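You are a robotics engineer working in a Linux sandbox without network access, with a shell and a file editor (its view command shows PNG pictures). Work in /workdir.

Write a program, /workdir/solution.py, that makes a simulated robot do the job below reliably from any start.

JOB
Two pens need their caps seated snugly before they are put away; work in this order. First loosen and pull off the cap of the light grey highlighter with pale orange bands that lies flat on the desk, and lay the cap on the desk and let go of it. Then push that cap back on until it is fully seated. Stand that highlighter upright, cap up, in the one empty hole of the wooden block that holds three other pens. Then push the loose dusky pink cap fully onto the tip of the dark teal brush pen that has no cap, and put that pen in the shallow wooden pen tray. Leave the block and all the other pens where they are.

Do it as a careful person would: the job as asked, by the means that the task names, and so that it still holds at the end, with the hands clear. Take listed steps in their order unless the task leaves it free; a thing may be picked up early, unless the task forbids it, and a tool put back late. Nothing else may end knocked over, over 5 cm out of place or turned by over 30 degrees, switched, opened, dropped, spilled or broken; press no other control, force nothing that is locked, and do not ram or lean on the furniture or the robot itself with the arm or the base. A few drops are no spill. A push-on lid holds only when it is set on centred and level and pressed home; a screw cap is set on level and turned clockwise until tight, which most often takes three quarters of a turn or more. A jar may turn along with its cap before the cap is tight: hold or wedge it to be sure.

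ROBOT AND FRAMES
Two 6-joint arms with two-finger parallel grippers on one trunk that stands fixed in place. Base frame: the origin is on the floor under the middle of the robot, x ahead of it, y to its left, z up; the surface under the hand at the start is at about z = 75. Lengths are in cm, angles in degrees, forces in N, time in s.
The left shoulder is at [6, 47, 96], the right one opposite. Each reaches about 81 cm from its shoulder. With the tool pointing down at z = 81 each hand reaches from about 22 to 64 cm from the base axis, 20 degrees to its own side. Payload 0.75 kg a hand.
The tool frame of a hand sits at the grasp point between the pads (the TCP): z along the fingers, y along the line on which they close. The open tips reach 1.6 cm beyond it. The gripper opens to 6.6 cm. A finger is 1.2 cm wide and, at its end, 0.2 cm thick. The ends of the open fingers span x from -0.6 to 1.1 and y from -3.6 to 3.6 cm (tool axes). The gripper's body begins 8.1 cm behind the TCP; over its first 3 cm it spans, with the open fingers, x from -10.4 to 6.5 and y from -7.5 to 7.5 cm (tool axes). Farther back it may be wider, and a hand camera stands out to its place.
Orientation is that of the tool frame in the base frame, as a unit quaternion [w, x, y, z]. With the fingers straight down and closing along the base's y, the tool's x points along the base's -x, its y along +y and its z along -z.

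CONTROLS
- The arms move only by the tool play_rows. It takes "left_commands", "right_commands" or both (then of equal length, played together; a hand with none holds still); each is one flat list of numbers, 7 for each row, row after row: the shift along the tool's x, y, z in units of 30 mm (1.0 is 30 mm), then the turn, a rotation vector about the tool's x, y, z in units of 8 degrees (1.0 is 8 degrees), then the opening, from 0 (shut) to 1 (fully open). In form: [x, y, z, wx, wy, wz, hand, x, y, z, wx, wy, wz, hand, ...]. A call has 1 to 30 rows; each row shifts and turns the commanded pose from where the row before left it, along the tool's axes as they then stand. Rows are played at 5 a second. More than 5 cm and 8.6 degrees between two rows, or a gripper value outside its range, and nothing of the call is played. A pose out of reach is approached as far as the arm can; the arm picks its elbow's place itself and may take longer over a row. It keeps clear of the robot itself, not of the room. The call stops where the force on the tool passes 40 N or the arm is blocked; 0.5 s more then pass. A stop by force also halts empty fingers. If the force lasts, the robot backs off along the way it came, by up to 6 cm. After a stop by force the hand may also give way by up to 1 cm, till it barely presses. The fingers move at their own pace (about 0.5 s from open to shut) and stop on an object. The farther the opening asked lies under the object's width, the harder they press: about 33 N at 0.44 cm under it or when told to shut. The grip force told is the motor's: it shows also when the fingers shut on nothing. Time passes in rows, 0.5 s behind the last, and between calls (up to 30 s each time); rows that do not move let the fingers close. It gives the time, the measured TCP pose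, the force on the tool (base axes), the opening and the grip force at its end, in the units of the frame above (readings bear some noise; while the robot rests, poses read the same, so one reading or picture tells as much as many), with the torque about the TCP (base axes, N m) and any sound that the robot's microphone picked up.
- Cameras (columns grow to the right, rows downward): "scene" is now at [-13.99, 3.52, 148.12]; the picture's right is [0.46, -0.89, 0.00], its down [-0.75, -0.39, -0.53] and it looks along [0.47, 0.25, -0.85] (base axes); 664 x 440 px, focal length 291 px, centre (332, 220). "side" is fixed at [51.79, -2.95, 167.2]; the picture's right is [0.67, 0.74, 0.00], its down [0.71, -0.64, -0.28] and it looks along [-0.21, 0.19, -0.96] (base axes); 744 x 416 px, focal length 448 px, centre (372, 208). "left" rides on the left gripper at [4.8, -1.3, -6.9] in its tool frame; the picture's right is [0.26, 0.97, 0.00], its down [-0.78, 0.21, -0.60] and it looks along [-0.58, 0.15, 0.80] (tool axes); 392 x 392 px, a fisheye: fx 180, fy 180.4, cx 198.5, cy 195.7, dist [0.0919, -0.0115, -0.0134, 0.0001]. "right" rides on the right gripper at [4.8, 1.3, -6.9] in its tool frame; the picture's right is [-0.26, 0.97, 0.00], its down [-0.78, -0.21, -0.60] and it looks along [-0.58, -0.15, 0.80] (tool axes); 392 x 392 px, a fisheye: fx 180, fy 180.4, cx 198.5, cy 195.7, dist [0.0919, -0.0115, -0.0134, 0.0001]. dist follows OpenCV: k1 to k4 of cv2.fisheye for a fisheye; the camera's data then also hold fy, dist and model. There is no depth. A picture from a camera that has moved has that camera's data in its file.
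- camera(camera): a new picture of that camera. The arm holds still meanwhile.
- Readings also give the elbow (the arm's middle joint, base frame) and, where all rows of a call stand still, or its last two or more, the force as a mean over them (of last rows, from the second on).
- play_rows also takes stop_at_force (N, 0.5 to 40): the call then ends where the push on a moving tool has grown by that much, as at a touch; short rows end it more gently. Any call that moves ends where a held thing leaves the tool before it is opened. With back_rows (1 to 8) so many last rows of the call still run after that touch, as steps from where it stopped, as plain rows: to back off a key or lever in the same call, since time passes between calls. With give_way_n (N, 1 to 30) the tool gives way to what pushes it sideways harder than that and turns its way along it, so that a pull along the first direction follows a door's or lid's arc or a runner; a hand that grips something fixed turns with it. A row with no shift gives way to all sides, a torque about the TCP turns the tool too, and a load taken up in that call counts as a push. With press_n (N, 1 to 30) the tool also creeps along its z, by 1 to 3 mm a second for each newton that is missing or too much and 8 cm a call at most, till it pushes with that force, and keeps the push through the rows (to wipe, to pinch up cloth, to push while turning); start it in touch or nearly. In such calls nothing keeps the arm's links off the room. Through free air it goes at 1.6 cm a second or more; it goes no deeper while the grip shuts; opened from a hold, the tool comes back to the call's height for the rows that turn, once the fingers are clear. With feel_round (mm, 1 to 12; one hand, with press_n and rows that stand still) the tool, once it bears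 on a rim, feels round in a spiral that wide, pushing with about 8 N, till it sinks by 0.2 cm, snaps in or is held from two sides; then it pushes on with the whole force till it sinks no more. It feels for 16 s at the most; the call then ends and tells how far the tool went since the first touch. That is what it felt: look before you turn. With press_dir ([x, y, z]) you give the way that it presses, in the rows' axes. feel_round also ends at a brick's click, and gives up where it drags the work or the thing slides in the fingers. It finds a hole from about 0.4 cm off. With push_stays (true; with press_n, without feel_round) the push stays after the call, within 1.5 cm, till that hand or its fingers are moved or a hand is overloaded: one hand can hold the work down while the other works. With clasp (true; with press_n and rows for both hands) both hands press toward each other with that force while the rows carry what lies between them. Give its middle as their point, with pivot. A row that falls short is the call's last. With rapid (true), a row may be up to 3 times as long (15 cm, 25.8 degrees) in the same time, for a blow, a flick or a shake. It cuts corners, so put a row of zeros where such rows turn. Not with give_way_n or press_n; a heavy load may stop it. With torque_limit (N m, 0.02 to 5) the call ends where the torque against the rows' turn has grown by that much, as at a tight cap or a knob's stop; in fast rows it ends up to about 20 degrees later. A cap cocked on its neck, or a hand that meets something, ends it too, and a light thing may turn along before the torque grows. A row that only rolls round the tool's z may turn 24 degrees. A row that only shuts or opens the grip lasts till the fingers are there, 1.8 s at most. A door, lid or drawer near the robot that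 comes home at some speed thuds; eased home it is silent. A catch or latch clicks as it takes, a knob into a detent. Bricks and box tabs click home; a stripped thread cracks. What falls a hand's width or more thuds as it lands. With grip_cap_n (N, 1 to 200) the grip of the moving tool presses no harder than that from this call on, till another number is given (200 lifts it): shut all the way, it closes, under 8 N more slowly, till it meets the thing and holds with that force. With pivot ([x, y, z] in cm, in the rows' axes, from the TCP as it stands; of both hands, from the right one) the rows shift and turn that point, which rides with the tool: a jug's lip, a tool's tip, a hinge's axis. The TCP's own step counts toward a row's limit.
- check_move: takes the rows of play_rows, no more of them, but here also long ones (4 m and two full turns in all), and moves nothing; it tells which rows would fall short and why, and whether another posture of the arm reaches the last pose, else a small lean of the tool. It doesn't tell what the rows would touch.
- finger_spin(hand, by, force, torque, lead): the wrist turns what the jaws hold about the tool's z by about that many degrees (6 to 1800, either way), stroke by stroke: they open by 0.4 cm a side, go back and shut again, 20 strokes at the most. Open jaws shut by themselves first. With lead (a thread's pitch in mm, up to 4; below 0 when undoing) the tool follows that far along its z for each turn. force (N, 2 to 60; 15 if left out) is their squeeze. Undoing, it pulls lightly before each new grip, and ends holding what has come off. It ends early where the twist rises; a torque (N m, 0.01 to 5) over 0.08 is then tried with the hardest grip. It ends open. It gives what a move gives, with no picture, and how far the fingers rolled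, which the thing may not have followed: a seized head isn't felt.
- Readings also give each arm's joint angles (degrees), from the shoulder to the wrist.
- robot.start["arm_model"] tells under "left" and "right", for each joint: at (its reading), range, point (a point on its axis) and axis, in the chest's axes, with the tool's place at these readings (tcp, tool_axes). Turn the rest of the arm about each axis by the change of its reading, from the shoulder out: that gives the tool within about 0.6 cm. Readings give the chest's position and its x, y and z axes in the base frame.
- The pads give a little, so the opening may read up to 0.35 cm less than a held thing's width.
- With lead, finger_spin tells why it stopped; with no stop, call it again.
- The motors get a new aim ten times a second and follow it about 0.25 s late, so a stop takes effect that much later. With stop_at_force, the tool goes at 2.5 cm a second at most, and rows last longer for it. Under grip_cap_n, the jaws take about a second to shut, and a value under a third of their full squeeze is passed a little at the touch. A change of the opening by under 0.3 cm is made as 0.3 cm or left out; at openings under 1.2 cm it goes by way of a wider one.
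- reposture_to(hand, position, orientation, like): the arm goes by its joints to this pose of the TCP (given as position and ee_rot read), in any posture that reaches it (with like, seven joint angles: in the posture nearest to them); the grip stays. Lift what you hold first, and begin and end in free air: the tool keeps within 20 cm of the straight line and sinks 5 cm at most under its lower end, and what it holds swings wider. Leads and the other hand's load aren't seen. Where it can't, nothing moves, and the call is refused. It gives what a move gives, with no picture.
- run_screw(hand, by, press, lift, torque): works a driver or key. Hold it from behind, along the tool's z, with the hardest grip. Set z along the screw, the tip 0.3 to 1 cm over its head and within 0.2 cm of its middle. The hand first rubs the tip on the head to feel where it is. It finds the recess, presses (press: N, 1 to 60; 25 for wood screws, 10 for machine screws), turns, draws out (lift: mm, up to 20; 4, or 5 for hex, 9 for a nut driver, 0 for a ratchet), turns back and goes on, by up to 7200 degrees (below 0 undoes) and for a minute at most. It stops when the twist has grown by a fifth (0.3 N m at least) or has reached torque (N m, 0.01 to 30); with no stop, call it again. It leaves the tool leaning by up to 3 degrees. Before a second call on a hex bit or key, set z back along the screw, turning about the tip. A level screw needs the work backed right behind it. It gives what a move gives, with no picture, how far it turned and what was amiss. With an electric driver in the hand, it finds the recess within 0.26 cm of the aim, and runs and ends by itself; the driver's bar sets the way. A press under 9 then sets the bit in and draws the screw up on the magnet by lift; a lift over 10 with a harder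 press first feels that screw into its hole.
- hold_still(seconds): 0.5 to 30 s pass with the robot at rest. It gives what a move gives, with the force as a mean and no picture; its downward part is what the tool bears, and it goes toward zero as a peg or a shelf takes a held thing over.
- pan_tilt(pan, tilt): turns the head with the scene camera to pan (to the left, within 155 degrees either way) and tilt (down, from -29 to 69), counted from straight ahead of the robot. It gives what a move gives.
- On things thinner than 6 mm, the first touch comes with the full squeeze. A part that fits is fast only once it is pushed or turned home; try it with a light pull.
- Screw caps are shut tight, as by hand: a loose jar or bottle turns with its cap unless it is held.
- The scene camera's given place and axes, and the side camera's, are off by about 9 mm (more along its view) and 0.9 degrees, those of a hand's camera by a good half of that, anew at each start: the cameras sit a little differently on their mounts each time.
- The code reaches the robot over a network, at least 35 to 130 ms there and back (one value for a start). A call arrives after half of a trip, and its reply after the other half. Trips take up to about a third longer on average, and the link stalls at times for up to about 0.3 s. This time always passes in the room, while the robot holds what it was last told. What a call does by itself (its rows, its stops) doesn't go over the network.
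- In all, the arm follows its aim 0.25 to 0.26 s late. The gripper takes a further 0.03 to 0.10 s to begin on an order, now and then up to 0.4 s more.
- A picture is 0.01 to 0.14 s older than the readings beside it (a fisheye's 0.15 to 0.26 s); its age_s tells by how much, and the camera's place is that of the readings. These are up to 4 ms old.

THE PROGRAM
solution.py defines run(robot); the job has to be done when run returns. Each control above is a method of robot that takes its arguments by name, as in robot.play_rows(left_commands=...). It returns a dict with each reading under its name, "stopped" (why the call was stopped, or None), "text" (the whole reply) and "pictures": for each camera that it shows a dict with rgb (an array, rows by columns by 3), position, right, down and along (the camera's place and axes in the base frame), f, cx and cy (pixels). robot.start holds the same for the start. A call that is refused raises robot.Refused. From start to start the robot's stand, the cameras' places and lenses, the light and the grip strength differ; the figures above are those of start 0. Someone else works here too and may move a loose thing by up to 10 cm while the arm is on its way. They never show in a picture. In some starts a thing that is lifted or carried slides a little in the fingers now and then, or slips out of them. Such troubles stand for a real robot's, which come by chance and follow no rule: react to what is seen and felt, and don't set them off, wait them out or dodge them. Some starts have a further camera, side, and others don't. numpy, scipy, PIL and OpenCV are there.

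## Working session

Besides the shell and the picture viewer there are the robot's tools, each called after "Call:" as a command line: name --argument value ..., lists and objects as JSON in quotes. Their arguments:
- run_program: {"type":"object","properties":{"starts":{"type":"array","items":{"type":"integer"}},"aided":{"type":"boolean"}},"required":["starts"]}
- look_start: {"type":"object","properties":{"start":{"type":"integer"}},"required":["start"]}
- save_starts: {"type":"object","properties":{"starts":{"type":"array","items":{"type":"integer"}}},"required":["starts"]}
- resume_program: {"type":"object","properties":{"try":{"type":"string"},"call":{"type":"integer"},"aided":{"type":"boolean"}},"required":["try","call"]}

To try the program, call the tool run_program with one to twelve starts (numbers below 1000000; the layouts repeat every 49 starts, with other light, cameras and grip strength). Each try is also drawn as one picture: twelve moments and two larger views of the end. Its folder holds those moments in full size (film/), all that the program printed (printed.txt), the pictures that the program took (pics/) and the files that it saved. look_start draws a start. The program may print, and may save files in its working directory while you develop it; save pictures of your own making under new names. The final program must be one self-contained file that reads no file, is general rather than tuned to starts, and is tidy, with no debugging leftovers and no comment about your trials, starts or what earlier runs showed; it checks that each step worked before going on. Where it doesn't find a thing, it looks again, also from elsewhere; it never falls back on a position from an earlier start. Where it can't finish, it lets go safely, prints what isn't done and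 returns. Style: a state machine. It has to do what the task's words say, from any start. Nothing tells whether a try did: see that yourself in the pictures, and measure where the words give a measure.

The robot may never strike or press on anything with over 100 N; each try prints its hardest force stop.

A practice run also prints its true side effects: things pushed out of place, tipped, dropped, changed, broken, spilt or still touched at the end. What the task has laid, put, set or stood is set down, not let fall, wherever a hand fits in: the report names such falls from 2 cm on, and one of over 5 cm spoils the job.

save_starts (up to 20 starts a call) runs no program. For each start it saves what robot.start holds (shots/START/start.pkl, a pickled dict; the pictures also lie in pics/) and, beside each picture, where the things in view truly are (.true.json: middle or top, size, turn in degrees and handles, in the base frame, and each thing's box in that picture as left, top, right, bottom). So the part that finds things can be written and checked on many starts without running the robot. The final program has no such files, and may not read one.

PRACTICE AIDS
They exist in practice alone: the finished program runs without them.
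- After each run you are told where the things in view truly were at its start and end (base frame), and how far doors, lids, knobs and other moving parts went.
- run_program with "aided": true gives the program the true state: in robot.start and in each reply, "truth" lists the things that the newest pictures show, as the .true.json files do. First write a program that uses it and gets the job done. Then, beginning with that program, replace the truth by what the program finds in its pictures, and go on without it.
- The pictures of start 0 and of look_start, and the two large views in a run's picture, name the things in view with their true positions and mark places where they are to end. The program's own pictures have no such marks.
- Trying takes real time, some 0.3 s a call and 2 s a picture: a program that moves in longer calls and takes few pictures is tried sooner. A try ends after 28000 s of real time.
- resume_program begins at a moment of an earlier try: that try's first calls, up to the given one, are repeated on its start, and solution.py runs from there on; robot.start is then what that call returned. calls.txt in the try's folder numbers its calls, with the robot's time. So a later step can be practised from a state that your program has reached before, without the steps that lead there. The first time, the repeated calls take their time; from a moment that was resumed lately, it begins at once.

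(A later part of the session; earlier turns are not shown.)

```bash
cd /workdir/dev; cat p_work.py p_cap.py
```

```text
# ---------------------------------------------------------------- looking with the hands

HAND_SLACK, HOLD_SLACK = (0.8, 0.8, 0.8, 3, 3, 3), (0.4, 0.08, 0.15, 0, 3, 1.2)
FAR, NEAR, IN_HAND = (1.8, 1.8, 1.2, 0, 4, 5), (0.7, 0.6, 0.6, 0, 3, 3), (0.9, 0.08, 0.2, 0, 5, 1.2)
SURE = 0.55  # the share of its outline that a thing has to show before it is picked up


class Look:
    """Pictures from hand cameras, and the hands and their loads as bodies that the pictures place."""

    def __init__(self, rig, *arms):
        self.hands = {arm: Body(arm.hand, HAND_SLACK) for arm in arms}
        self.views, self.loads, self.sights = {}, {}, []
        for arm in arms:
            picture = rig.robot.camera(camera=arm.side)["pictures"][arm.side]
            self.views[arm] = View(picture, Body(arm.mount, parent=self.hands[arm]))
            for sign in (1, -1):
                self.views[arm].hide(arm.hand.point((FINGER_HULL + EY * arm.width / 2) * [1, sign, 1]))
            if arm.load:
                self.loads[arm] = self.held(arm.load, self.hands[arm])

    @staticmethod
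    def held(thing, hand):
        """A held thing as a body. It may slide in the fingers, but tends to keep the angle at which it was taken."""
        grip = Body(slid(thing.first_hold, thing.first_hold.local(PINCH)[0]), HOLD_SLACK, hand)
        pinched = thing.hold.local(PINCH)[0]
        grip.pose = slid(thing.hold, pinched)
        return Body(slid(HERE, -pinched), parent=grip)

    def add(self, arm, shape, body, seen):
        """Fits all bodies anew, with a shape that shows in one hand's picture as if it were at a pose."""
        sight = Sight(self.views[arm], shape, body)
        sight.measure(seen, 2.5)
        self.sights.append(sight)
        fit(self.sights)

    def see(self, arm, shape, body, slack, least=0.0, name=None):
        """Looks for a shape about its body, and adds it if it shows so well. One with a name has to."""
        score, seen = self.views[arm].climb(shape, body.place(), slack)
        if score >= least:
            self.add(arm, shape, body, seen)
        elif name:
            raise Trouble(f"the {name} does not show where it should be")
        return score >= least

    def see_holder(self, arm, holder, body, slack):
        holder.known = False
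        holder.known = self.see(arm, holder.shape, body, slack, 0.3, holder.name)

    def see_load(self, arm, shape=None):
        return self.see(arm, shape or arm.load.shape, self.loads[arm], IN_HAND, 0.25, arm.load.name)

    def keep(self):
        """Takes over what the pictures have shown of the hands and their holds."""
        for arm, hand in self.hands.items():
            arm.bias = arm.pose.inverse() * hand.pose
            if arm.load:
                arm.load.hold = upright(hand.pose.inverse() * self.loads[arm].place(), -UP)


def calibrate(arm, sightings):
    """Finds how a hand's camera sits on its mount from the fingertips in its pictures: (picture, opening)."""
    slack = (0.5, 0.5, 0.5, 0.3, 0.3, 0.3)
    tool = Body(HERE, slack)
    sights = [Sight(View(picture, Body(arm.mount)), fingertips(width), tool) for picture, width in sightings]
    for sight in sights:
        sight.measure(sight.view.climb(sight.shape, HERE, slack)[1], 2.5)
    fit(sights)
    arm.mount = tool.pose.inverse() * arm.mount


# ---------------------------------------------------------------- picking up and laying down

def hold_for(place, facing, lean):
    """The pose of a rod in a hand that pinches it at a place along it."""
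    axes = grasp_frame(facing * EX, -UP, lean)
    return Pose(place * EX - axes @ PINCH, axes).inverse()


def centred(hold, depth=None):
    """A hold as the shut fingers leave it: midway between them, and maybe at a depth beyond PINCH."""
    pinched = hold.local(PINCH)[0]
    axis = unit(hold.R[:, 0] * [1, 0, 1])
    middle = hold.point(pinched * EX) * [1, 0, 1]
    pose = upright(Pose(middle, np.column_stack([axis, EY, np.cross(axis, EY)])), -UP)
    return slid(pose if depth is None else Pose(PINCH - depth * pose.R[:, 2], pose.R), -pinched)


Pick = namedtuple("Pick", "ease arm hold roll")


class Hands:
    """Picks things up from the desk and lays them down."""

    def __init__(self, rig, desk):
        self.rig, self.desk = rig, desk
        self.chance, self.failures = np.random.default_rng(0), 0

    def whim(self):
        """A little chance in the choice among good ways, so that a step that has failed is tried another way."""
        return 3.0 * min(self.failures, 2) * self.chance.uniform()

    def ease(self, arm, goal, width=None):
        """How well an arm can take a pose: the degrees left to its limits, less where it comes near something."""
        q = arm.chain.posture(goal)
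        if q is None:
            return -90.0
        room = self.rig.room(arm.balls(q, width, loaded=False), but="tray")
        return min(arm.chain.margin(q), 20.0) - 15 * max(0.0, 1.2 - room)

    def plan_pick(self, arm, pose, grasp):
        """The easiest way to pinch a rod that lies at a pose."""
        best = Pick(-np.inf, arm, None, 0)
        for (rank, place), lean, roll in product(enumerate(grasp.places), grasp.leans, (0, 10, -10, 18, -18)):
            cost = 2.0 * rank + 0.25 * (28 - lean) + 0.35 * abs(roll) + self.whim()
            if 20 - cost > best.ease:
                hold, rod = hold_for(place, grasp.facing, lean), rolled(upright(pose, UP), roll)
                ease = min(self.ease(arm, rod.shifted(above * rod.R[:, 2]) * hold.inverse(), width)
                           for above, width in ((0, 2.4), (8, 5.5)))
                worth = min(ease, 8) + 0.2 * ease + 8 - cost
                if ease > 1 and worth > best.ease:
                    best = Pick(worth, arm, hold, roll)
        return best

    @staticmethod
    def match(view, thing):
        """The best match of a thing about its pose, either way round: score, capped, pose as thought, pose as seen."""
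        matches = []
        for capped, turned in product(thing.forms if thing.in_doubt else [thing.capped], (False, True)):
            shape, mark = thing.forms[capped]
            thought = thing.pose.turned(rotation(UP * np.pi * turned), thing.middle)
            score, seen = view.climb(shape, thought, FAR)
            matches.append(((score + view.rate(mark, seen)) / 2 - 0.03 * turned, capped, thought, seen))
        return best_of(matches)

    def recognise(self, arm, thing):
        """From above a thing: checks that it is the right one, and finds how it lies."""
        look = Look(self.rig, arm)
        view = look.views[arm]
        score, capped, thought, seen = self.match(view, thing)
        if score < SURE:
            thing.wrong_places.append(thing.middle)
            if self.desk.find(thing, view, thing.middle):
                score, capped, thought, seen = self.match(view, thing)
        if score < SURE:
            raise Trouble(f"the {thing.name} does not lie where it was seen")
        thing.capped, thing.in_doubt, thing.wrong_places = capped, False, []
        body = Body(thought, (1.0, 1.0, 0.03, 0, 0.5, 4))
        look.add(arm, thing.shape, body, seen)
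        look.keep()
        thing.pose = body.pose
        thing.last_place = thing.middle

    def over(self, thing, pick, above):
        rod = rolled(upright(thing.pose, UP), pick.roll)
        return rod.shifted(above * rod.R[:, 2]) * pick.hold.inverse()

    def hover(self, thing, pick):
        """Goes over a thing and looks. Tells whether it is as it was thought to be."""
        arm, goal, capped = pick.arm, self.over(thing, pick, 8), thing.capped
        self.rig.grip(arm, 5.5)
        self.rig.travel(arm, goal)
        self.recognise(arm, thing)
        far, turn = goal.gap(self.over(thing, pick, 8))
        in_reach = arm.chain.margin(arm.chain.posture(self.over(thing, pick, 0) * arm.bias.inverse())) > 0
        return far < 3 and turn < 12 and in_reach and capped == thing.capped

    def pinch(self, thing, pick):
        """Comes down on a thing by sight, shuts the fingers with their tips on the desk and lifts it."""
        rig, arm = self.rig, pick.arm
        for above, width in ((3.5, 4.5), (1.3, 2.8)):
            rig.grip(arm, width)
            rig.move({arm: self.over(thing, pick, above)}, 0.25, 2)
            look, body = Look(rig, arm), Body(thing.pose, (0.3, 0.3, 0.03, 0, 0.5, 2))
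            look.see(arm, thing.shape, body, NEAR, 0.45, thing.name)
            look.keep()
            thing.pose = body.pose
        rig.move({arm: self.over(thing, pick, 1.0)}, 0.15, 2)
        rig.move({arm: self.over(thing, pick, -0.1)}, free=False)
        rig.play({arm: [arm.rest(arm.q, -8 * UP)] * 2})
        rig.grip(arm, 0)
        thing.hold = thing.first_hold = centred(arm.hand.inverse() * thing.pose, 0.1)
        thing.pose = None
        if not 0.6 < arm.width < 1.7:
            raise Trouble(f"the fingers missed the {thing.name}")
        arm.load = thing
        rig.move({arm: arm.hand.shifted(4.5 * UP)}, free=False)
        look = Look(rig, arm)
        look.see_load(arm)
        look.keep()

    def any_pick(self, thing):
        """The easiest way for any empty hand to pinch a thing anywhere."""
        shape = thing.shape
        places = shape.centre[0] + np.array([0, -0.25, 0.25, -0.45, 0.45]) * (shape.front - shape.back - 2)
        pick = best_of(self.plan_pick(arm, thing.pose, Grasp(places, facing))
                       for arm in self.rig.arms if not arm.load for facing in (1, -1))
        if pick[0] == -np.inf:
            thing.wrong_places.append(thing.middle)
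            raise Trouble(f"the {thing.name} is out of reach")
        return pick

    def bring_in_reach(self, arm, thing, grasp):
        """Where an arm cannot pinch a thing as it lies, any hand lays it elsewhere."""
        if thing.pose is None:
            raise Trouble(f"the {thing.name} has yet to be found")
        for _ in range(4):
            if self.plan_pick(arm, thing.pose, grasp).hold:
                return
            pick = self.any_pick(thing)
            if self.hover(thing, pick):
                self.pinch(thing, pick)
                self.lay(pick.arm, (arm, grasp))
        raise Trouble(f"the {thing.name} cannot be brought in reach")

    def take(self, arm, thing, grasp=None):
        grasp = grasp or thing.grasp
        for _ in range(4):
            if arm.load is not thing:
                self.bring_in_reach(arm, thing, grasp)
                pick = self.plan_pick(arm, thing.pose, grasp)
                if self.hover(thing, pick):
                    self.pinch(thing, pick)
        if arm.load is not thing:
            raise Trouble(f"the {thing.name} is not as it was seen")

    @staticmethod
    def lose(arm):
        """Notes that an arm's load has left the fingers."""
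        thing, arm.load = arm.load, None
        thing.last_place, thing.in_doubt = (arm.hand * thing.hold).point(thing.shape.centre), True

    def free_place(self, arm, then):
        """A pose on the open desk for an arm's load, from which (arm, grasp) can take it again."""
        thing, other = arm.load, self.rig.other(arm)
        clearance, others, now = self.desk.clearance(), other.balls(other.q), (arm.hand * thing.hold).p
        options = []
        for x, y, turn in product(range(26, 50, 3), range(-30, 50, 3), range(0, 360, 30)):
            pose = slid(level((x, y, DESK + thing.shape.radius), turn), -thing.shape.centre[0])
            room = clearance(thing.balls(pose)).min()
            if room > 3:
                options.append((2 * min(room, 7) - 0.15 * norm(pose.p - now) + self.whim(), pose))
        best = (-np.inf, None)
        for worth, pose in sorted(options, key=lambda option: -option[0]):
            if worth + 20 < best[0] + 4:
                break
            goal = pose * thing.hold.inverse()
            ease = self.ease(arm, goal)
            if ease < 2 or worth + ease < best[0]:
                continue
            crowded = ball_gap(arm.balls(arm.chain.posture(goal)), others) < 3
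            worth += min(ease, self.plan_pick(then[0], pose, then[1]).ease) - 4 * crowded
            best = best_of([best, (worth, pose)])
        if best[1] is None:
            raise Trouble(f"there is no place for the {thing.name}")
        return best[1]

    def lay(self, arm, then=None):
        """Lays an arm's load on the open desk."""
        thing = arm.load
        pose = self.free_place(arm, then or (arm, Grasp((thing.hold.local(PINCH)[0],), np.sign(thing.hold.R[0, 0]))))
        self.rig.travel(arm, pose.shifted(3.5 * UP) * thing.hold.inverse())
        self.set_down(arm, pose)
        self.recognise(arm, thing)

    def lay_here(self, arm):
        """Lays an arm's load on whatever is under it."""
        thing = arm.load
        now = arm.hand * thing.hold
        pose = level(np.r_[now.p[:2], DESK + thing.shape.radius], np.degrees(np.arctan2(now.R[1, 0], now.R[0, 0])))
        self.rig.move({arm: Pose(now.p, pose.R) * thing.hold.inverse()}, free=False)
        self.set_down(arm, pose)

    def set_down(self, arm, pose):
        """Lowers an arm's load till it rests near a pose, lets go of it and rises."""
        thing = arm.load
        if not self.rig.touch_down(arm, pose * thing.hold.inverse(), 3.5):
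            raise Trouble(f"nothing bears the {thing.name}")
        lying = arm.hand * thing.hold
        arm.bias = arm.pose.inverse() * arm.hand.shifted(UP * (pose.p[2] - lying.point(thing.shape.centre)[2]))
        thing.pose, arm.load = Pose(np.r_[lying.p[:2], pose.p[2]], pose.R), None
        self.rig.grip(arm, arm.width + 1.2)
        self.rig.move({arm: arm.hand.shifted(3 * UP)}, free=False)
        self.rig.grip(arm, 5.5)
        self.rig.move({arm: arm.hand.shifted(3 * UP)})


# ---------------------------------------------------------------- pulling a cap off and pushing it on

class Capping:
    """One hand holds a pen and the other its cap, face to face over the desk."""

    def __init__(self, hands, pen, pen_arm):
        self.hands, self.rig, self.pen, self.cap = hands, hands.rig, pen, pen.cap
        self.pen_arm, self.cap_arm = pen_arm, hands.rig.other(pen_arm)

    def poses(self):
        return self.pen_arm.hand * self.pen.hold, self.cap_arm.hand * self.cap.hold

    def misfit(self):
        """The cap's mouth against the pen's shoulder: cm along the pen, cm aside, degrees of tilt."""
        pen, cap = self.poses()
        mouth = pen.local(cap.p)
        return mouth[0], norm(mouth[1:]), angle_between(pen.R[:, 0], cap.R[:, 0])

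    def joined(self):
        """Whether the cap in the one hand may be over the tip in the other."""
        if self.cap_arm.load is not self.cap:
            return False
        gap, aside, _ = self.misfit()
        return -2 < gap < self.pen.tip_length + 1 and aside < 2

    def stances(self, arm, frame, clearance):
        """The ways in which an arm can hold its part on an axis: ease, bare desk behind it, roll, pose, balls."""
        hold = self.pen.hold if arm is self.pen_arm else self.cap.hold
        for roll in range(-60, 61, 15):
            pose = rolled(frame, roll)
            hand = pose * hold.inverse()
            q = arm.chain.posture(hand)
            if arm.chain.margin(q) < 3:
                continue
            balls, eye = arm.balls(q, 2.0, loaded=False), (hand * arm.mount).p
            rays = frame.point(np.outer((-2, 1, 4, 7), EX)) - eye
            backdrop = np.minimum(clearance(eye + rays * (DESK - eye[2]) / rays[:, 2:]), 3).mean()
            if height(balls) > 3.5 and self.rig.room(balls) > 2.5:
                yield min(arm.chain.margin(q), 22), backdrop, roll, pose, balls

    def plan(self):
        """Poses of pen and cap, joined, that both arms reach well and that their cameras see from two sides."""
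        clearance, best = self.hands.desk.clearance(), (-np.inf, None, None)
        for x, y, turn in product((32, 36, 40), (-20, -14, -8, -2, 4), (-20, 0, 20)):
            frame = level((x, y, DESK + 9), 90 * self.cap_arm.outward[1] + turn)
            for pen, cap in product(*(self.stances(arm, frame, clearance) for arm in (self.pen_arm, self.cap_arm))):
                askew = abs(abs(pen[2] - cap[2]) - 90)
                worth = (min(pen[0], cap[0]) + 6 * (pen[1] + cap[1]) + min(clearance(frame.p[None])[0], 8)
                         - 0.15 * askew + self.hands.whim())
                if askew < 20 and worth > best[0] and ball_gap(pen[4], cap[4]) > 1.2:
                    best = (worth, pen[3], cap[3])
        if best[1] is None:
            raise Trouble("there is no room for both hands to work")
        return best[1:]

    def clasp(self):
        """The empty hand takes hold of the cap that is on the pen."""
        rig, arm, pen, cap = self.rig, self.cap_arm, self.pen, self.cap
        cap.hold = hold_for(cap.grasp.places[0], cap.grasp.facing, 28)
        pen_pose, cap_pose = self.plan()
        rig.travel(self.pen_arm, pen_pose * pen.hold.inverse())
        rig.grip(arm, 5.0)
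        rig.travel(arm, cap_pose.shifted(7 * cap_pose.R[:, 2]) * cap.hold.inverse())
        for above, width, slack in ((3, 4.5, FAR), (1.2, 3.0, NEAR), (-0.15, 3.0, NEAR), (-0.15, 2.2, NEAR)):
            look = Look(rig, self.pen_arm, arm)
            look.see_load(self.pen_arm)
            look.see(arm, pen.shape, look.loads[self.pen_arm], slack, 0.35, pen.name)
            look.keep()
            seat = upright(self.poses()[0], cap_pose.R[:, 2])
            rig.grip(arm, width)
            rig.move({arm: seat.shifted(above * seat.R[:, 2]) * cap.hold.inverse()}, 0.12, 2)
        rig.grip(arm, 0)
        if not 0.6 < arm.width < 1.7:
            raise Trouble(f"the fingers missed the {cap.name}")
        cap.hold = cap.first_hold = centred(arm.hand.inverse() * self.poses()[0])
        arm.load, pen.capped, pen.in_doubt = cap, False, True

    def observe(self, slack=NEAR, close=True):
        """Both cameras look at both things. Gives the misfit, and whether both cameras saw it."""
        pen_arm, cap_arm = self.pen_arm, self.cap_arm
        look, (pen, cap) = Look(self.rig, pen_arm, cap_arm), self.pen.with_cap_at(self.misfit()[0])
        look.see_load(pen_arm, pen)
        look.see_load(cap_arm, cap)
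        look.see(cap_arm, pen, look.loads[pen_arm], slack, 0.25, self.pen.name)
        from_both_sides = close and look.see(pen_arm, cap, look.loads[cap_arm], slack, 0.3)
        look.keep()
        return *self.misfit(), from_both_sides

    def align(self, gap, free=True):
        """Takes the cap onto the pen's axis, its mouth so far from the shoulder."""
        pen, cap = self.poses()
        goal = self.cap_arm.hand.turned(turning(cap.R[:, 0], pen.R[:, 0]), cap.p).shifted(pen.point(gap * EX) - cap.p)
        self.rig.move({self.cap_arm: goal}, 0.1, 3, free)

    def draw_apart(self, stays=None):
        """Draws the cap straight off the tip, starting from poses of the hands."""
        goals = dict(stays or {arm: arm.hand for arm in self.rig.arms})
        goals[self.cap_arm] = goals[self.cap_arm].shifted(self.poses()[0].R[:, 0] * (self.pen.tip_length + 2.5))
        self.rig.move(goals, free=False)

    def pull_off(self):
        rig, axis = self.rig, self.poses()[0].R[:, 0]
        stays = {arm: arm.hand for arm in rig.arms}
        parted = rig.squeeze({self.pen_arm: -axis, self.cap_arm: axis}, np.arange(2, 21.0),
                             lambda: "pop" in rig.sounds or self.misfit()[0] > 1.2)
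        if not parted:
            self.let_go()
            raise Trouble(f"the {self.cap.name} does not come off")
        self.draw_apart(stays)
        if self.observe(close=False)[0] < self.pen.tip_length:
            raise Trouble(f"the {self.cap.name} is not clear of the pen")
        self.pen.in_doubt = False

    def meet(self):
        """Brings pen and cap face to face, the cap a little drawn back, so that its camera sees more of the pen."""
        pen_pose, cap_pose = self.plan()
        waiting = cap_pose.shifted(cap_pose.R @ [self.pen.tip_length + 2, 0, 3])
        self.rig.travel(self.pen_arm, pen_pose * self.pen.hold.inverse())
        self.rig.travel(self.cap_arm, waiting * self.cap.hold.inverse())
        self.observe(FAR, False)

    def thread(self):
        """Slides the cap over the tip by sight: on while they are in line, back where the rim catches."""
        wanted = clear = self.pen.tip_length + 0.7
        over_nib = self.pen.tip[-1][0] + 0.4
        self.pen.in_doubt = True
        for _ in range(30):
            self.align(wanted, free=wanted >= over_nib)
            gap, aside, tilt, from_both_sides = self.observe()
            if gap < (0.7 if wanted > 0.1 else 1.05) and aside < 0.25:
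                return
            if aside > 0.4:
                wanted = clear
            elif aside > 0.2 or gap > wanted + 0.45:
                wanted = min(gap + 0.5, clear)
            elif tilt < 2.5 and (wanted < over_nib or aside < 0.12 and from_both_sides):
                wanted = over_nib if wanted > over_nib + 0.3 else max(min(wanted, gap) - 1.2, 0.1)
        raise Trouble(f"the {self.cap.name} does not go over the tip")

    def press(self):
        """Pushes the cap home till it snaps, and leaves it on the pen."""
        rig = self.rig
        for _ in range(3):
            axis = self.poses()[0].R[:, 0]
            snapped = rig.squeeze({self.pen_arm: axis, self.cap_arm: -axis}, np.arange(4, 27.0, 2),
                                  lambda: "snap" in rig.sounds)
            rig.play({arm: [arm.rest(arm.q)] * 2 for arm in rig.arms})
            if self.observe()[0] < 0.4 and snapped:
                self.let_go()
                self.pen.in_doubt = False
                return
            self.align(0.3, free=False)
        raise Trouble(f"the {self.cap.name} does not snap on")

    def let_go(self):
        """The cap stays on the pen, and its hand withdraws."""
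        arm, away = self.cap_arm, self.poses()[1].R @ [0.4, 0, 1]
        arm.load, self.pen.capped = None, True
        self.rig.play({arm: [arm.rest(arm.q)] * 2 for arm in self.rig.arms})
        self.rig.grip(arm, 3.5)
        self.rig.move({arm: arm.hand.shifted(6 * away)}, free=False)
```

```bash
cd /workdir/dev; cat p_put.py p_job.py
```

```text
# ---------------------------------------------------------------- putting the pens away

STANDING_GRASP = Grasp((-2.0,), -1, (28, 22))
HOLDER_FAR, HOLDER_NEAR = (1.8, 1.8, 1.2, 3, 3, 5), (0.5, 0.5, 0.5, 2, 2, 2)
HOLDER_SLACK = (0.5, 0.5, 0.02, 0.2, 0.2, 3)


class Standing:
    """One hand stands the highlighter in the block's empty hole while the other one's camera watches from the side."""

    def __init__(self, hands, arm):
        self.hands, self.rig, self.desk = hands, hands.rig, hands.desk
        self.pen, self.arm, self.watcher = hands.desk.marker, arm, hands.rig.other(arm)
        self.behind = None  # the direction from which the hand comes

    def pen_at(self, above):
        """The pen upright, with its foot so far over the hole's mouth."""
        return Pose(self.desk.mouth() + (above - self.pen.shape.back) * UP, turning(EX, UP))

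    def hand_at(self, above, behind):
        return upright(self.pen_at(above), behind) * self.pen.hold.inverse()

    def misfit(self):
        """The pen against the hole: cm that its foot is over the mouth, cm aside at the mouth, degrees of tilt."""
        pen, mouth = self.arm.hand * self.pen.hold, self.desk.mouth()
        foot = pen.point(self.pen.shape.back * EX)
        nearest = pen.point(max(self.pen.shape.back, pen.local(mouth)[0]) * EX)
        return foot[2] - mouth[2], norm((nearest - mouth)[:2]), angle_between(pen.R[:, 0], UP)

    def plan(self):
        def ease(behind):
            return min(self.hands.ease(self.arm, self.hand_at(above, behind), 3.6) for above in (4, 0, -HOLE_DEPTH))

        free_end = self.desk.block.pose.R[:, 0] * np.sign(self.desk.hole)
        worth, self.behind = best_of((ease(way) + 4 * way @ free_end, way) for way in map(heading, range(0, 360, 10)))
        if worth < 0:
            raise Trouble("the hole is out of reach")

    def watch(self):
        """Takes the other hand's camera to where it sees the hole across the first one's line of sight."""
        arm, best = self.watcher, (-np.inf, None)
        self.plan()
        others = np.vstack([self.arm.balls(self.arm.chain.posture(self.hand_at(above, self.behind)))
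                            for above in (4, -HOLE_DEPTH)])
        for turn, spin in product((-110, -95, -80, -65, 65, 80, 95, 110), range(-60, 61, 20)):
            way = rotation(UP * rad(turn)) @ -self.behind * np.cos(rad(38)) - UP * np.sin(rad(38))
            right = unit(np.cross(way, UP))
            axes = np.column_stack([right, np.cross(way, right), way]) @ rotation(UP * rad(spin)) @ rotation(EX * -0.4)
            goal = Pose(self.desk.mouth() + 3 * UP - 20 * way, axes) * arm.mount.inverse()
            ease = self.hands.ease(arm, goal, 6.6)
            if ease > 0:
                balls = arm.balls(arm.chain.posture(goal), 6.6)
                room = min(ball_gap(balls, others), self.rig.room(balls), 5)
                cost = 0.2 * abs(abs(turn) - 90) + 0.08 * abs(spin) + self.hands.whim()
                best = best_of([best, (ease + 6 * room - cost, goal)])
        if best[1] is None:
            raise Trouble("the hole cannot be watched")
        self.rig.grip(arm, 6.6)
        self.rig.travel(arm, best[1])
        self.observe([arm], HOLDER_FAR)

    def observe(self, arms, slack):
        """Looks at the block, and with the holding hand also at the pen."""
        look, block = Look(self.rig, *arms), self.desk.block
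        body = Body(block.pose, HOLDER_SLACK)
        for arm in arms:
            look.see_holder(arm, block, body, slack)
        if self.arm in arms:
            showing = self.pen.above_hole(-self.misfit()[0])
            look.see(self.watcher, showing, look.loads[self.arm], NEAR, 0.25, self.pen.name)
            look.see(self.arm, showing, look.loads[self.arm], (0.2, 0.08, 0.2, 0, 1, 1))
        look.keep()
        block.pose = body.pose
        self.rig.boxes = self.desk.boxes()
        return look

    def insert(self):
        """Lowers the pen into the hole by sight, going on only while it is in line."""
        rig, arm, both = self.rig, self.arm, [self.watcher, self.arm]
        self.plan()
        rig.travel(arm, self.hand_at(3.5, self.behind).shifted(2.5 * self.behind))
        self.observe(both, HOLDER_FAR)
        wanted = clear = 0.9
        for _ in range(18):
            rig.move({arm: self.hand_at(wanted, self.behind)}, 0.1, 2 if wanted > 0 else 1, wanted > 0)
            self.observe(both, HOLDER_NEAR)
            above, aside, tilt = self.misfit()
            if above < 0.65 - HOLE_DEPTH and aside < 0.5:
                return
            if aside > 0.5 or (wanted < 0 and above > -0.3):
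                wanted = clear
            elif wanted < 0 or (aside < 0.12 and tilt < 2.5):
                wanted = max(min(wanted, above) - 2.05, 0.2 - HOLE_DEPTH)
        raise Trouble(f"the {self.pen.name} does not go into the hole")

    def lift_out(self):
        """Lifts the pen clear of the block, if it is in or at the hole."""
        above, aside, _ = self.misfit()
        if above < 2 and aside < 2.5:
            self.rig.move({self.arm: self.arm.hand.shifted((2.5 - above) * UP)}, free=False)

    def let_go(self):
        """Opens the hand, draws it back, and checks that the pen stands."""
        arm = self.arm
        self.rig.play({arm: [arm.rest(arm.q)]})
        arm.load, self.pen.last_place = None, self.desk.mouth()
        self.rig.grip(arm, 3.6)
        self.rig.move({arm: arm.hand.shifted(6 * self.behind + 2 * UP)}, free=False)
        if not self.stands():
            raise Trouble(f"the {self.pen.name} does not stand in the hole")

    def stands(self):
        """Whether the watching camera shows the pen in the hole, all the way down and with its cap on."""
        view, home = self.observe([self.watcher], HOLDER_NEAR).views[self.watcher], self.pen_at(-HOLE_DEPTH)
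        score, pose = view.climb(self.pen.above_hole(HOLE_DEPTH), home, (0.3, 0.2, 0.2, 0, 2, 2))
        return score > 0.4 and norm(pose.p - home.p) < 1.0


class Laying:
    """One hand lays the brush pen on the free part of the tray's floor, by sight of the rim."""

    def __init__(self, hands, arm):
        self.hands, self.rig, self.desk = hands, hands.rig, hands.desk
        self.pen, self.arm, self.tray = hands.desk.brush, arm, hands.desk.tray.pose

    def leeway(self, pose):
        """How far the pen, at a pose in the tray's frame, is from the walls at its ends and from what is beside it."""
        points = self.pen.balls(pose)[:, :2]
        beside = min(points[:, 1].min() - self.desk.lane[0], self.desk.lane[1] - points[:, 1].max())
        return TRAY_HALF[0] - np.abs(points[:, 0]).max() - 0.5 * abs(pose.R[1, 0]), beside - self.pen.shape.radius

    def plan(self):
        """A pose for the pen in the tray's frame. Lying a little aslant, it has more room at its ends."""
        middle, best = (0, self.desk.lane.mean(), TRAY_FLOOR - TRAY_RIM + self.pen.shape.radius), (-np.inf, None)
        for slant, turn in product(range(-22, 23, 2), (0, 180)):
            pose = slid(level(middle, slant + turn), -self.pen.shape.centre[0])
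            ends, beside = self.leeway(pose)
            ease = self.hands.ease(self.arm, self.tray * pose * self.pen.hold.inverse())
            if beside > 0.5 and ease > 1:
                best = best_of([best, (min(ends, beside - 0.2) + 0.01 * ease, pose)])
        if best[1] is None:
            raise Trouble("the tray has no free place in reach")
        return best[1]

    def observe(self, slack):
        look, body = Look(self.rig, self.arm), Body(self.tray, HOLDER_SLACK)
        look.see_holder(self.arm, self.desk.tray, body, slack)
        if self.arm.load:
            look.see_load(self.arm)
        look.keep()
        self.tray = body.pose
        return look

    def lay(self):
        rig, arm, pen, place = self.rig, self.arm, self.pen, self.plan()
        rig.travel(arm, (self.tray * place).shifted(4.7 * UP) * pen.hold.inverse())
        for above, slack in ((3.0, HOLDER_FAR), (1.8, HOLDER_NEAR), (1.5, HOLDER_NEAR)):
            self.observe(slack)
            rig.move({arm: (self.tray * place).shifted(above * UP) * pen.hold.inverse()}, 0.15, 2)
        self.hands.set_down(arm, self.tray * place)
        if not self.lies_inside():
            raise Trouble(f"the {pen.name} lies on the tray's rim")

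    def lies_inside(self):
        """From above the tray: whether the capped pen lies within its walls."""
        pen = self.pen
        look, body = self.observe(HOLDER_NEAR), Body(pen.pose, (1, 1, 0.3, 0, 3, 5))
        look.see(self.arm, pen.shape, body, (1, 1, 0.3, 0, 2, 4), 0.45, pen.name)
        pen.pose = body.pose
        pen.last_place = pen.middle
        return inside(pen.balls(pen.pose)[:, :3], self.tray, TRAY_HALF + 0.2).all()


# ---------------------------------------------------------------- the job

class Job:
    """The state machine. Each state does one step, checks it and names the next state.

    prepare, survey, uncap, lay_cap, recap, stand, clear, survey, cap_brush, put_in_tray, clear, inspect, clear.
    After any trouble: recover, clear, survey, and on with the first step that is not done.
    """

    STEPS = {"uncap": "pull the cap off the highlighter", "lay_cap": "lay that cap on the desk",
             "recap": "push that cap back on", "stand": "stand the highlighter in the block",
             "cap_brush": "push the pink cap onto the brush pen", "put_in_tray": "put the brush pen in the tray",
             "inspect": "see that the highlighter still stands"}
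    TRIES = 6

    def __init__(self, robot):
        self.robot, self.desk = robot, Desk()
        self.rig = Rig(robot, self.desk.boxes())
        self.hands = Hands(self.rig, self.desk)
        self.left, self.right = self.rig.arms
        self.todo, self.failures = list(self.STEPS), Counter()
        self.troubles = (Trouble, robot.Refused, np.linalg.LinAlgError)

    def run(self):
        state = "prepare"
        while state:
            self.hands.failures = self.failures[len(self.todo)]
            try:
                state = getattr(self, state)()
            except self.troubles as trouble:
                print(f"{state}: {trouble}")
                self.failures[len(self.todo)] += 1
                state = "recover" if self.failures[len(self.todo)] < self.TRIES else "give_up"

    def done(self, step):
        self.todo.remove(step)
        return self.todo[0] if self.todo else "clear"

    def pen(self):
        """The pen that the next step is about."""
        return self.desk.marker if "stand" in self.todo else self.desk.brush

    def views(self):
        """Views of the desk: from the head, turned this way and that, then from the hands."""
        for pan, tilt in ((5, 52), (-15, 60), (25, 60)):
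            self.rig.read(self.robot.pan_tilt(pan=pan, tilt=tilt))
            picture = self.robot.camera(camera="scene")["pictures"]["scene"]
            yield View(picture, Body(camera_pose(picture)))
        for arm, y in ((self.right, -12), (self.left, 24), (self.right, 0)):
            self.rig.grip(arm, 6.6)
            self.rig.travel(arm, Pose((36, y, 101), grasp_frame(EX, -UP, 30)))
            yield Look(self.rig, arm).views[arm]
            self.rig.park(arm)

    def prepare(self):
        """Takes the hands out of the head's sight and finds how their cameras sit."""
        start = self.robot.start
        for arm in self.rig.arms:
            self.rig.grip(arm, 6.6)
            self.rig.park(arm)
            calibrate(arm, [(start["pictures"][arm.side], start[arm.side + "_gripper_width"]),
                            (self.robot.camera(camera=arm.side)["pictures"][arm.side], arm.width)])
        return "survey"

    def survey(self):
        """Finds the block, the tray and the loose things that the next step needs."""
        desk, pen = self.desk, self.pen()
        for thing in desk.things():
            thing.pose = None
        wanted = [pen] if pen.capped or pen.in_doubt else [pen, pen.cap]
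        for count, view in enumerate(self.views()):
            if count == 0:
                desk.bare = TopView(view, 0).bare()
            if not desk.find_holders(view):
                continue
            self.rig.boxes = desk.boxes(filled=pen is desk.brush)
            if all([thing.pose or desk.find(thing, view) for thing in wanted]):
                return "examine" if pen.in_doubt else self.todo[0]
        missing = [holder for holder in (desk.block, desk.tray) if not holder.known]
        missing += [thing for thing in wanted if thing.pose is None]
        raise Trouble(f"the {missing[0].name} is not to be seen")

    def examine(self):
        """Looks from close by whether a pen that left the fingers has its cap on."""
        pen = self.pen()
        self.hands.hover(pen, self.hands.any_pick(pen))
        capping = {"stand": "recap", "put_in_tray": "cap_brush"}.get(self.todo[0])
        if capping and not pen.capped:
            self.todo.insert(0, capping)
        return "clear"

    def uncap(self):
        marker = self.desk.marker
        self.hands.take(self.right, marker)
        if marker.capped:
            capping = Capping(self.hands, marker, self.right)
            capping.clasp()
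            capping.pull_off()
        return self.done("uncap")

    def lay_cap(self):
        cap = self.desk.marker.cap
        self.hands.take(self.left, cap)
        self.hands.lay(self.left, (self.left, cap.grasp))
        return self.done("lay_cap")

    def seat_cap(self, pen, arm):
        """Ends with the capped pen in an arm's hand. A cap that may be only loosely on is first taken off."""
        capping, other = Capping(self.hands, pen, arm), self.rig.other(arm)
        if not pen.capped:
            self.hands.bring_in_reach(other, pen.cap, pen.cap.grasp)
        self.hands.take(arm, pen)
        if pen.capped:
            capping.clasp()
            capping.pull_off()
        else:
            self.hands.take(other, pen.cap)
            capping.meet()
        capping.thread()
        capping.press()

    def recap(self):
        self.seat_cap(self.desk.marker, self.right)
        return self.done("recap")

    def stand(self):
        arm, standing = self.right, Standing(self.hands, self.right)
        if arm.load:
            self.rig.park(self.left)
            self.hands.lay(arm, (arm, STANDING_GRASP))
        self.hands.take(arm, self.desk.marker, STANDING_GRASP)
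        standing.watch()
        standing.insert()
        standing.let_go()
        self.done("stand")
        return "clear"

    def cap_brush(self):
        self.seat_cap(self.desk.brush, self.left)
        return self.done("cap_brush")

    def put_in_tray(self):
        self.rig.park(self.right)
        self.hands.take(self.left, self.desk.brush)
        Laying(self.hands, self.left).lay()
        self.done("put_in_tray")
        return "clear"

    def inspect(self):
        """Looks from close by whether the highlighter stands in the block."""
        standing = Standing(self.hands, self.right)
        standing.watch()
        if not standing.stands():
            self.desk.marker.last_place = None
            if "stand" not in self.todo:
                self.todo.insert(0, "stand")
            raise Trouble("the highlighter does not stand in the block")
        self.done(self.todo[0])
        return "clear"

    def clear(self):
        """Takes the empty hands away from the things and out of the head's sight."""
        self.rig.boxes = self.desk.boxes(filled=True)
        for arm in self.rig.arms:
            self.rig.park(arm)
        if not self.todo:
            return None
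        at_hole = self.todo[0] == "inspect" or self.todo[0] == "stand" and self.desk.marker_at_hole()
        return "inspect" if at_hole else "survey"

    def recover(self):
        """Parts what the hands hold from whatever it is in, and lays it on the desk."""
        rig, hands = self.rig, self.hands
        rig.read(self.robot.hold_still(seconds=0.5))
        rig.boxes = self.desk.boxes(filled=True)
        for arm in rig.arms:
            if arm.load and arm.width < 0.4:
                hands.lose(arm)
        for arm in rig.arms:
            if not arm.load:
                rig.withdraw(arm)
            elif isinstance(arm.load, Pen) and Capping(hands, arm.load, arm).joined():
                Capping(hands, arm.load, arm).draw_apart()
            elif arm.load is self.desk.marker:
                Standing(hands, arm).lift_out()
        for arm in sorted(rig.arms, key=lambda arm: bool(arm.load)):
            if arm.load:
                hands.lay(arm)
            rig.park(arm)
        return "clear"

    def give_up(self):
        """Lets go of what is still held, on the desk, and tells what is left."""
        with suppress(*self.troubles):
            self.recover()
        for arm in self.rig.arms:
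            with suppress(*self.troubles):
                if arm.load:
                    self.hands.lay_here(arm)
                self.rig.park(arm)
        print("Not done:", "; ".join(self.STEPS[step] for step in self.todo) or "take the hands away")


def run(robot):
    Job(robot).run()
```

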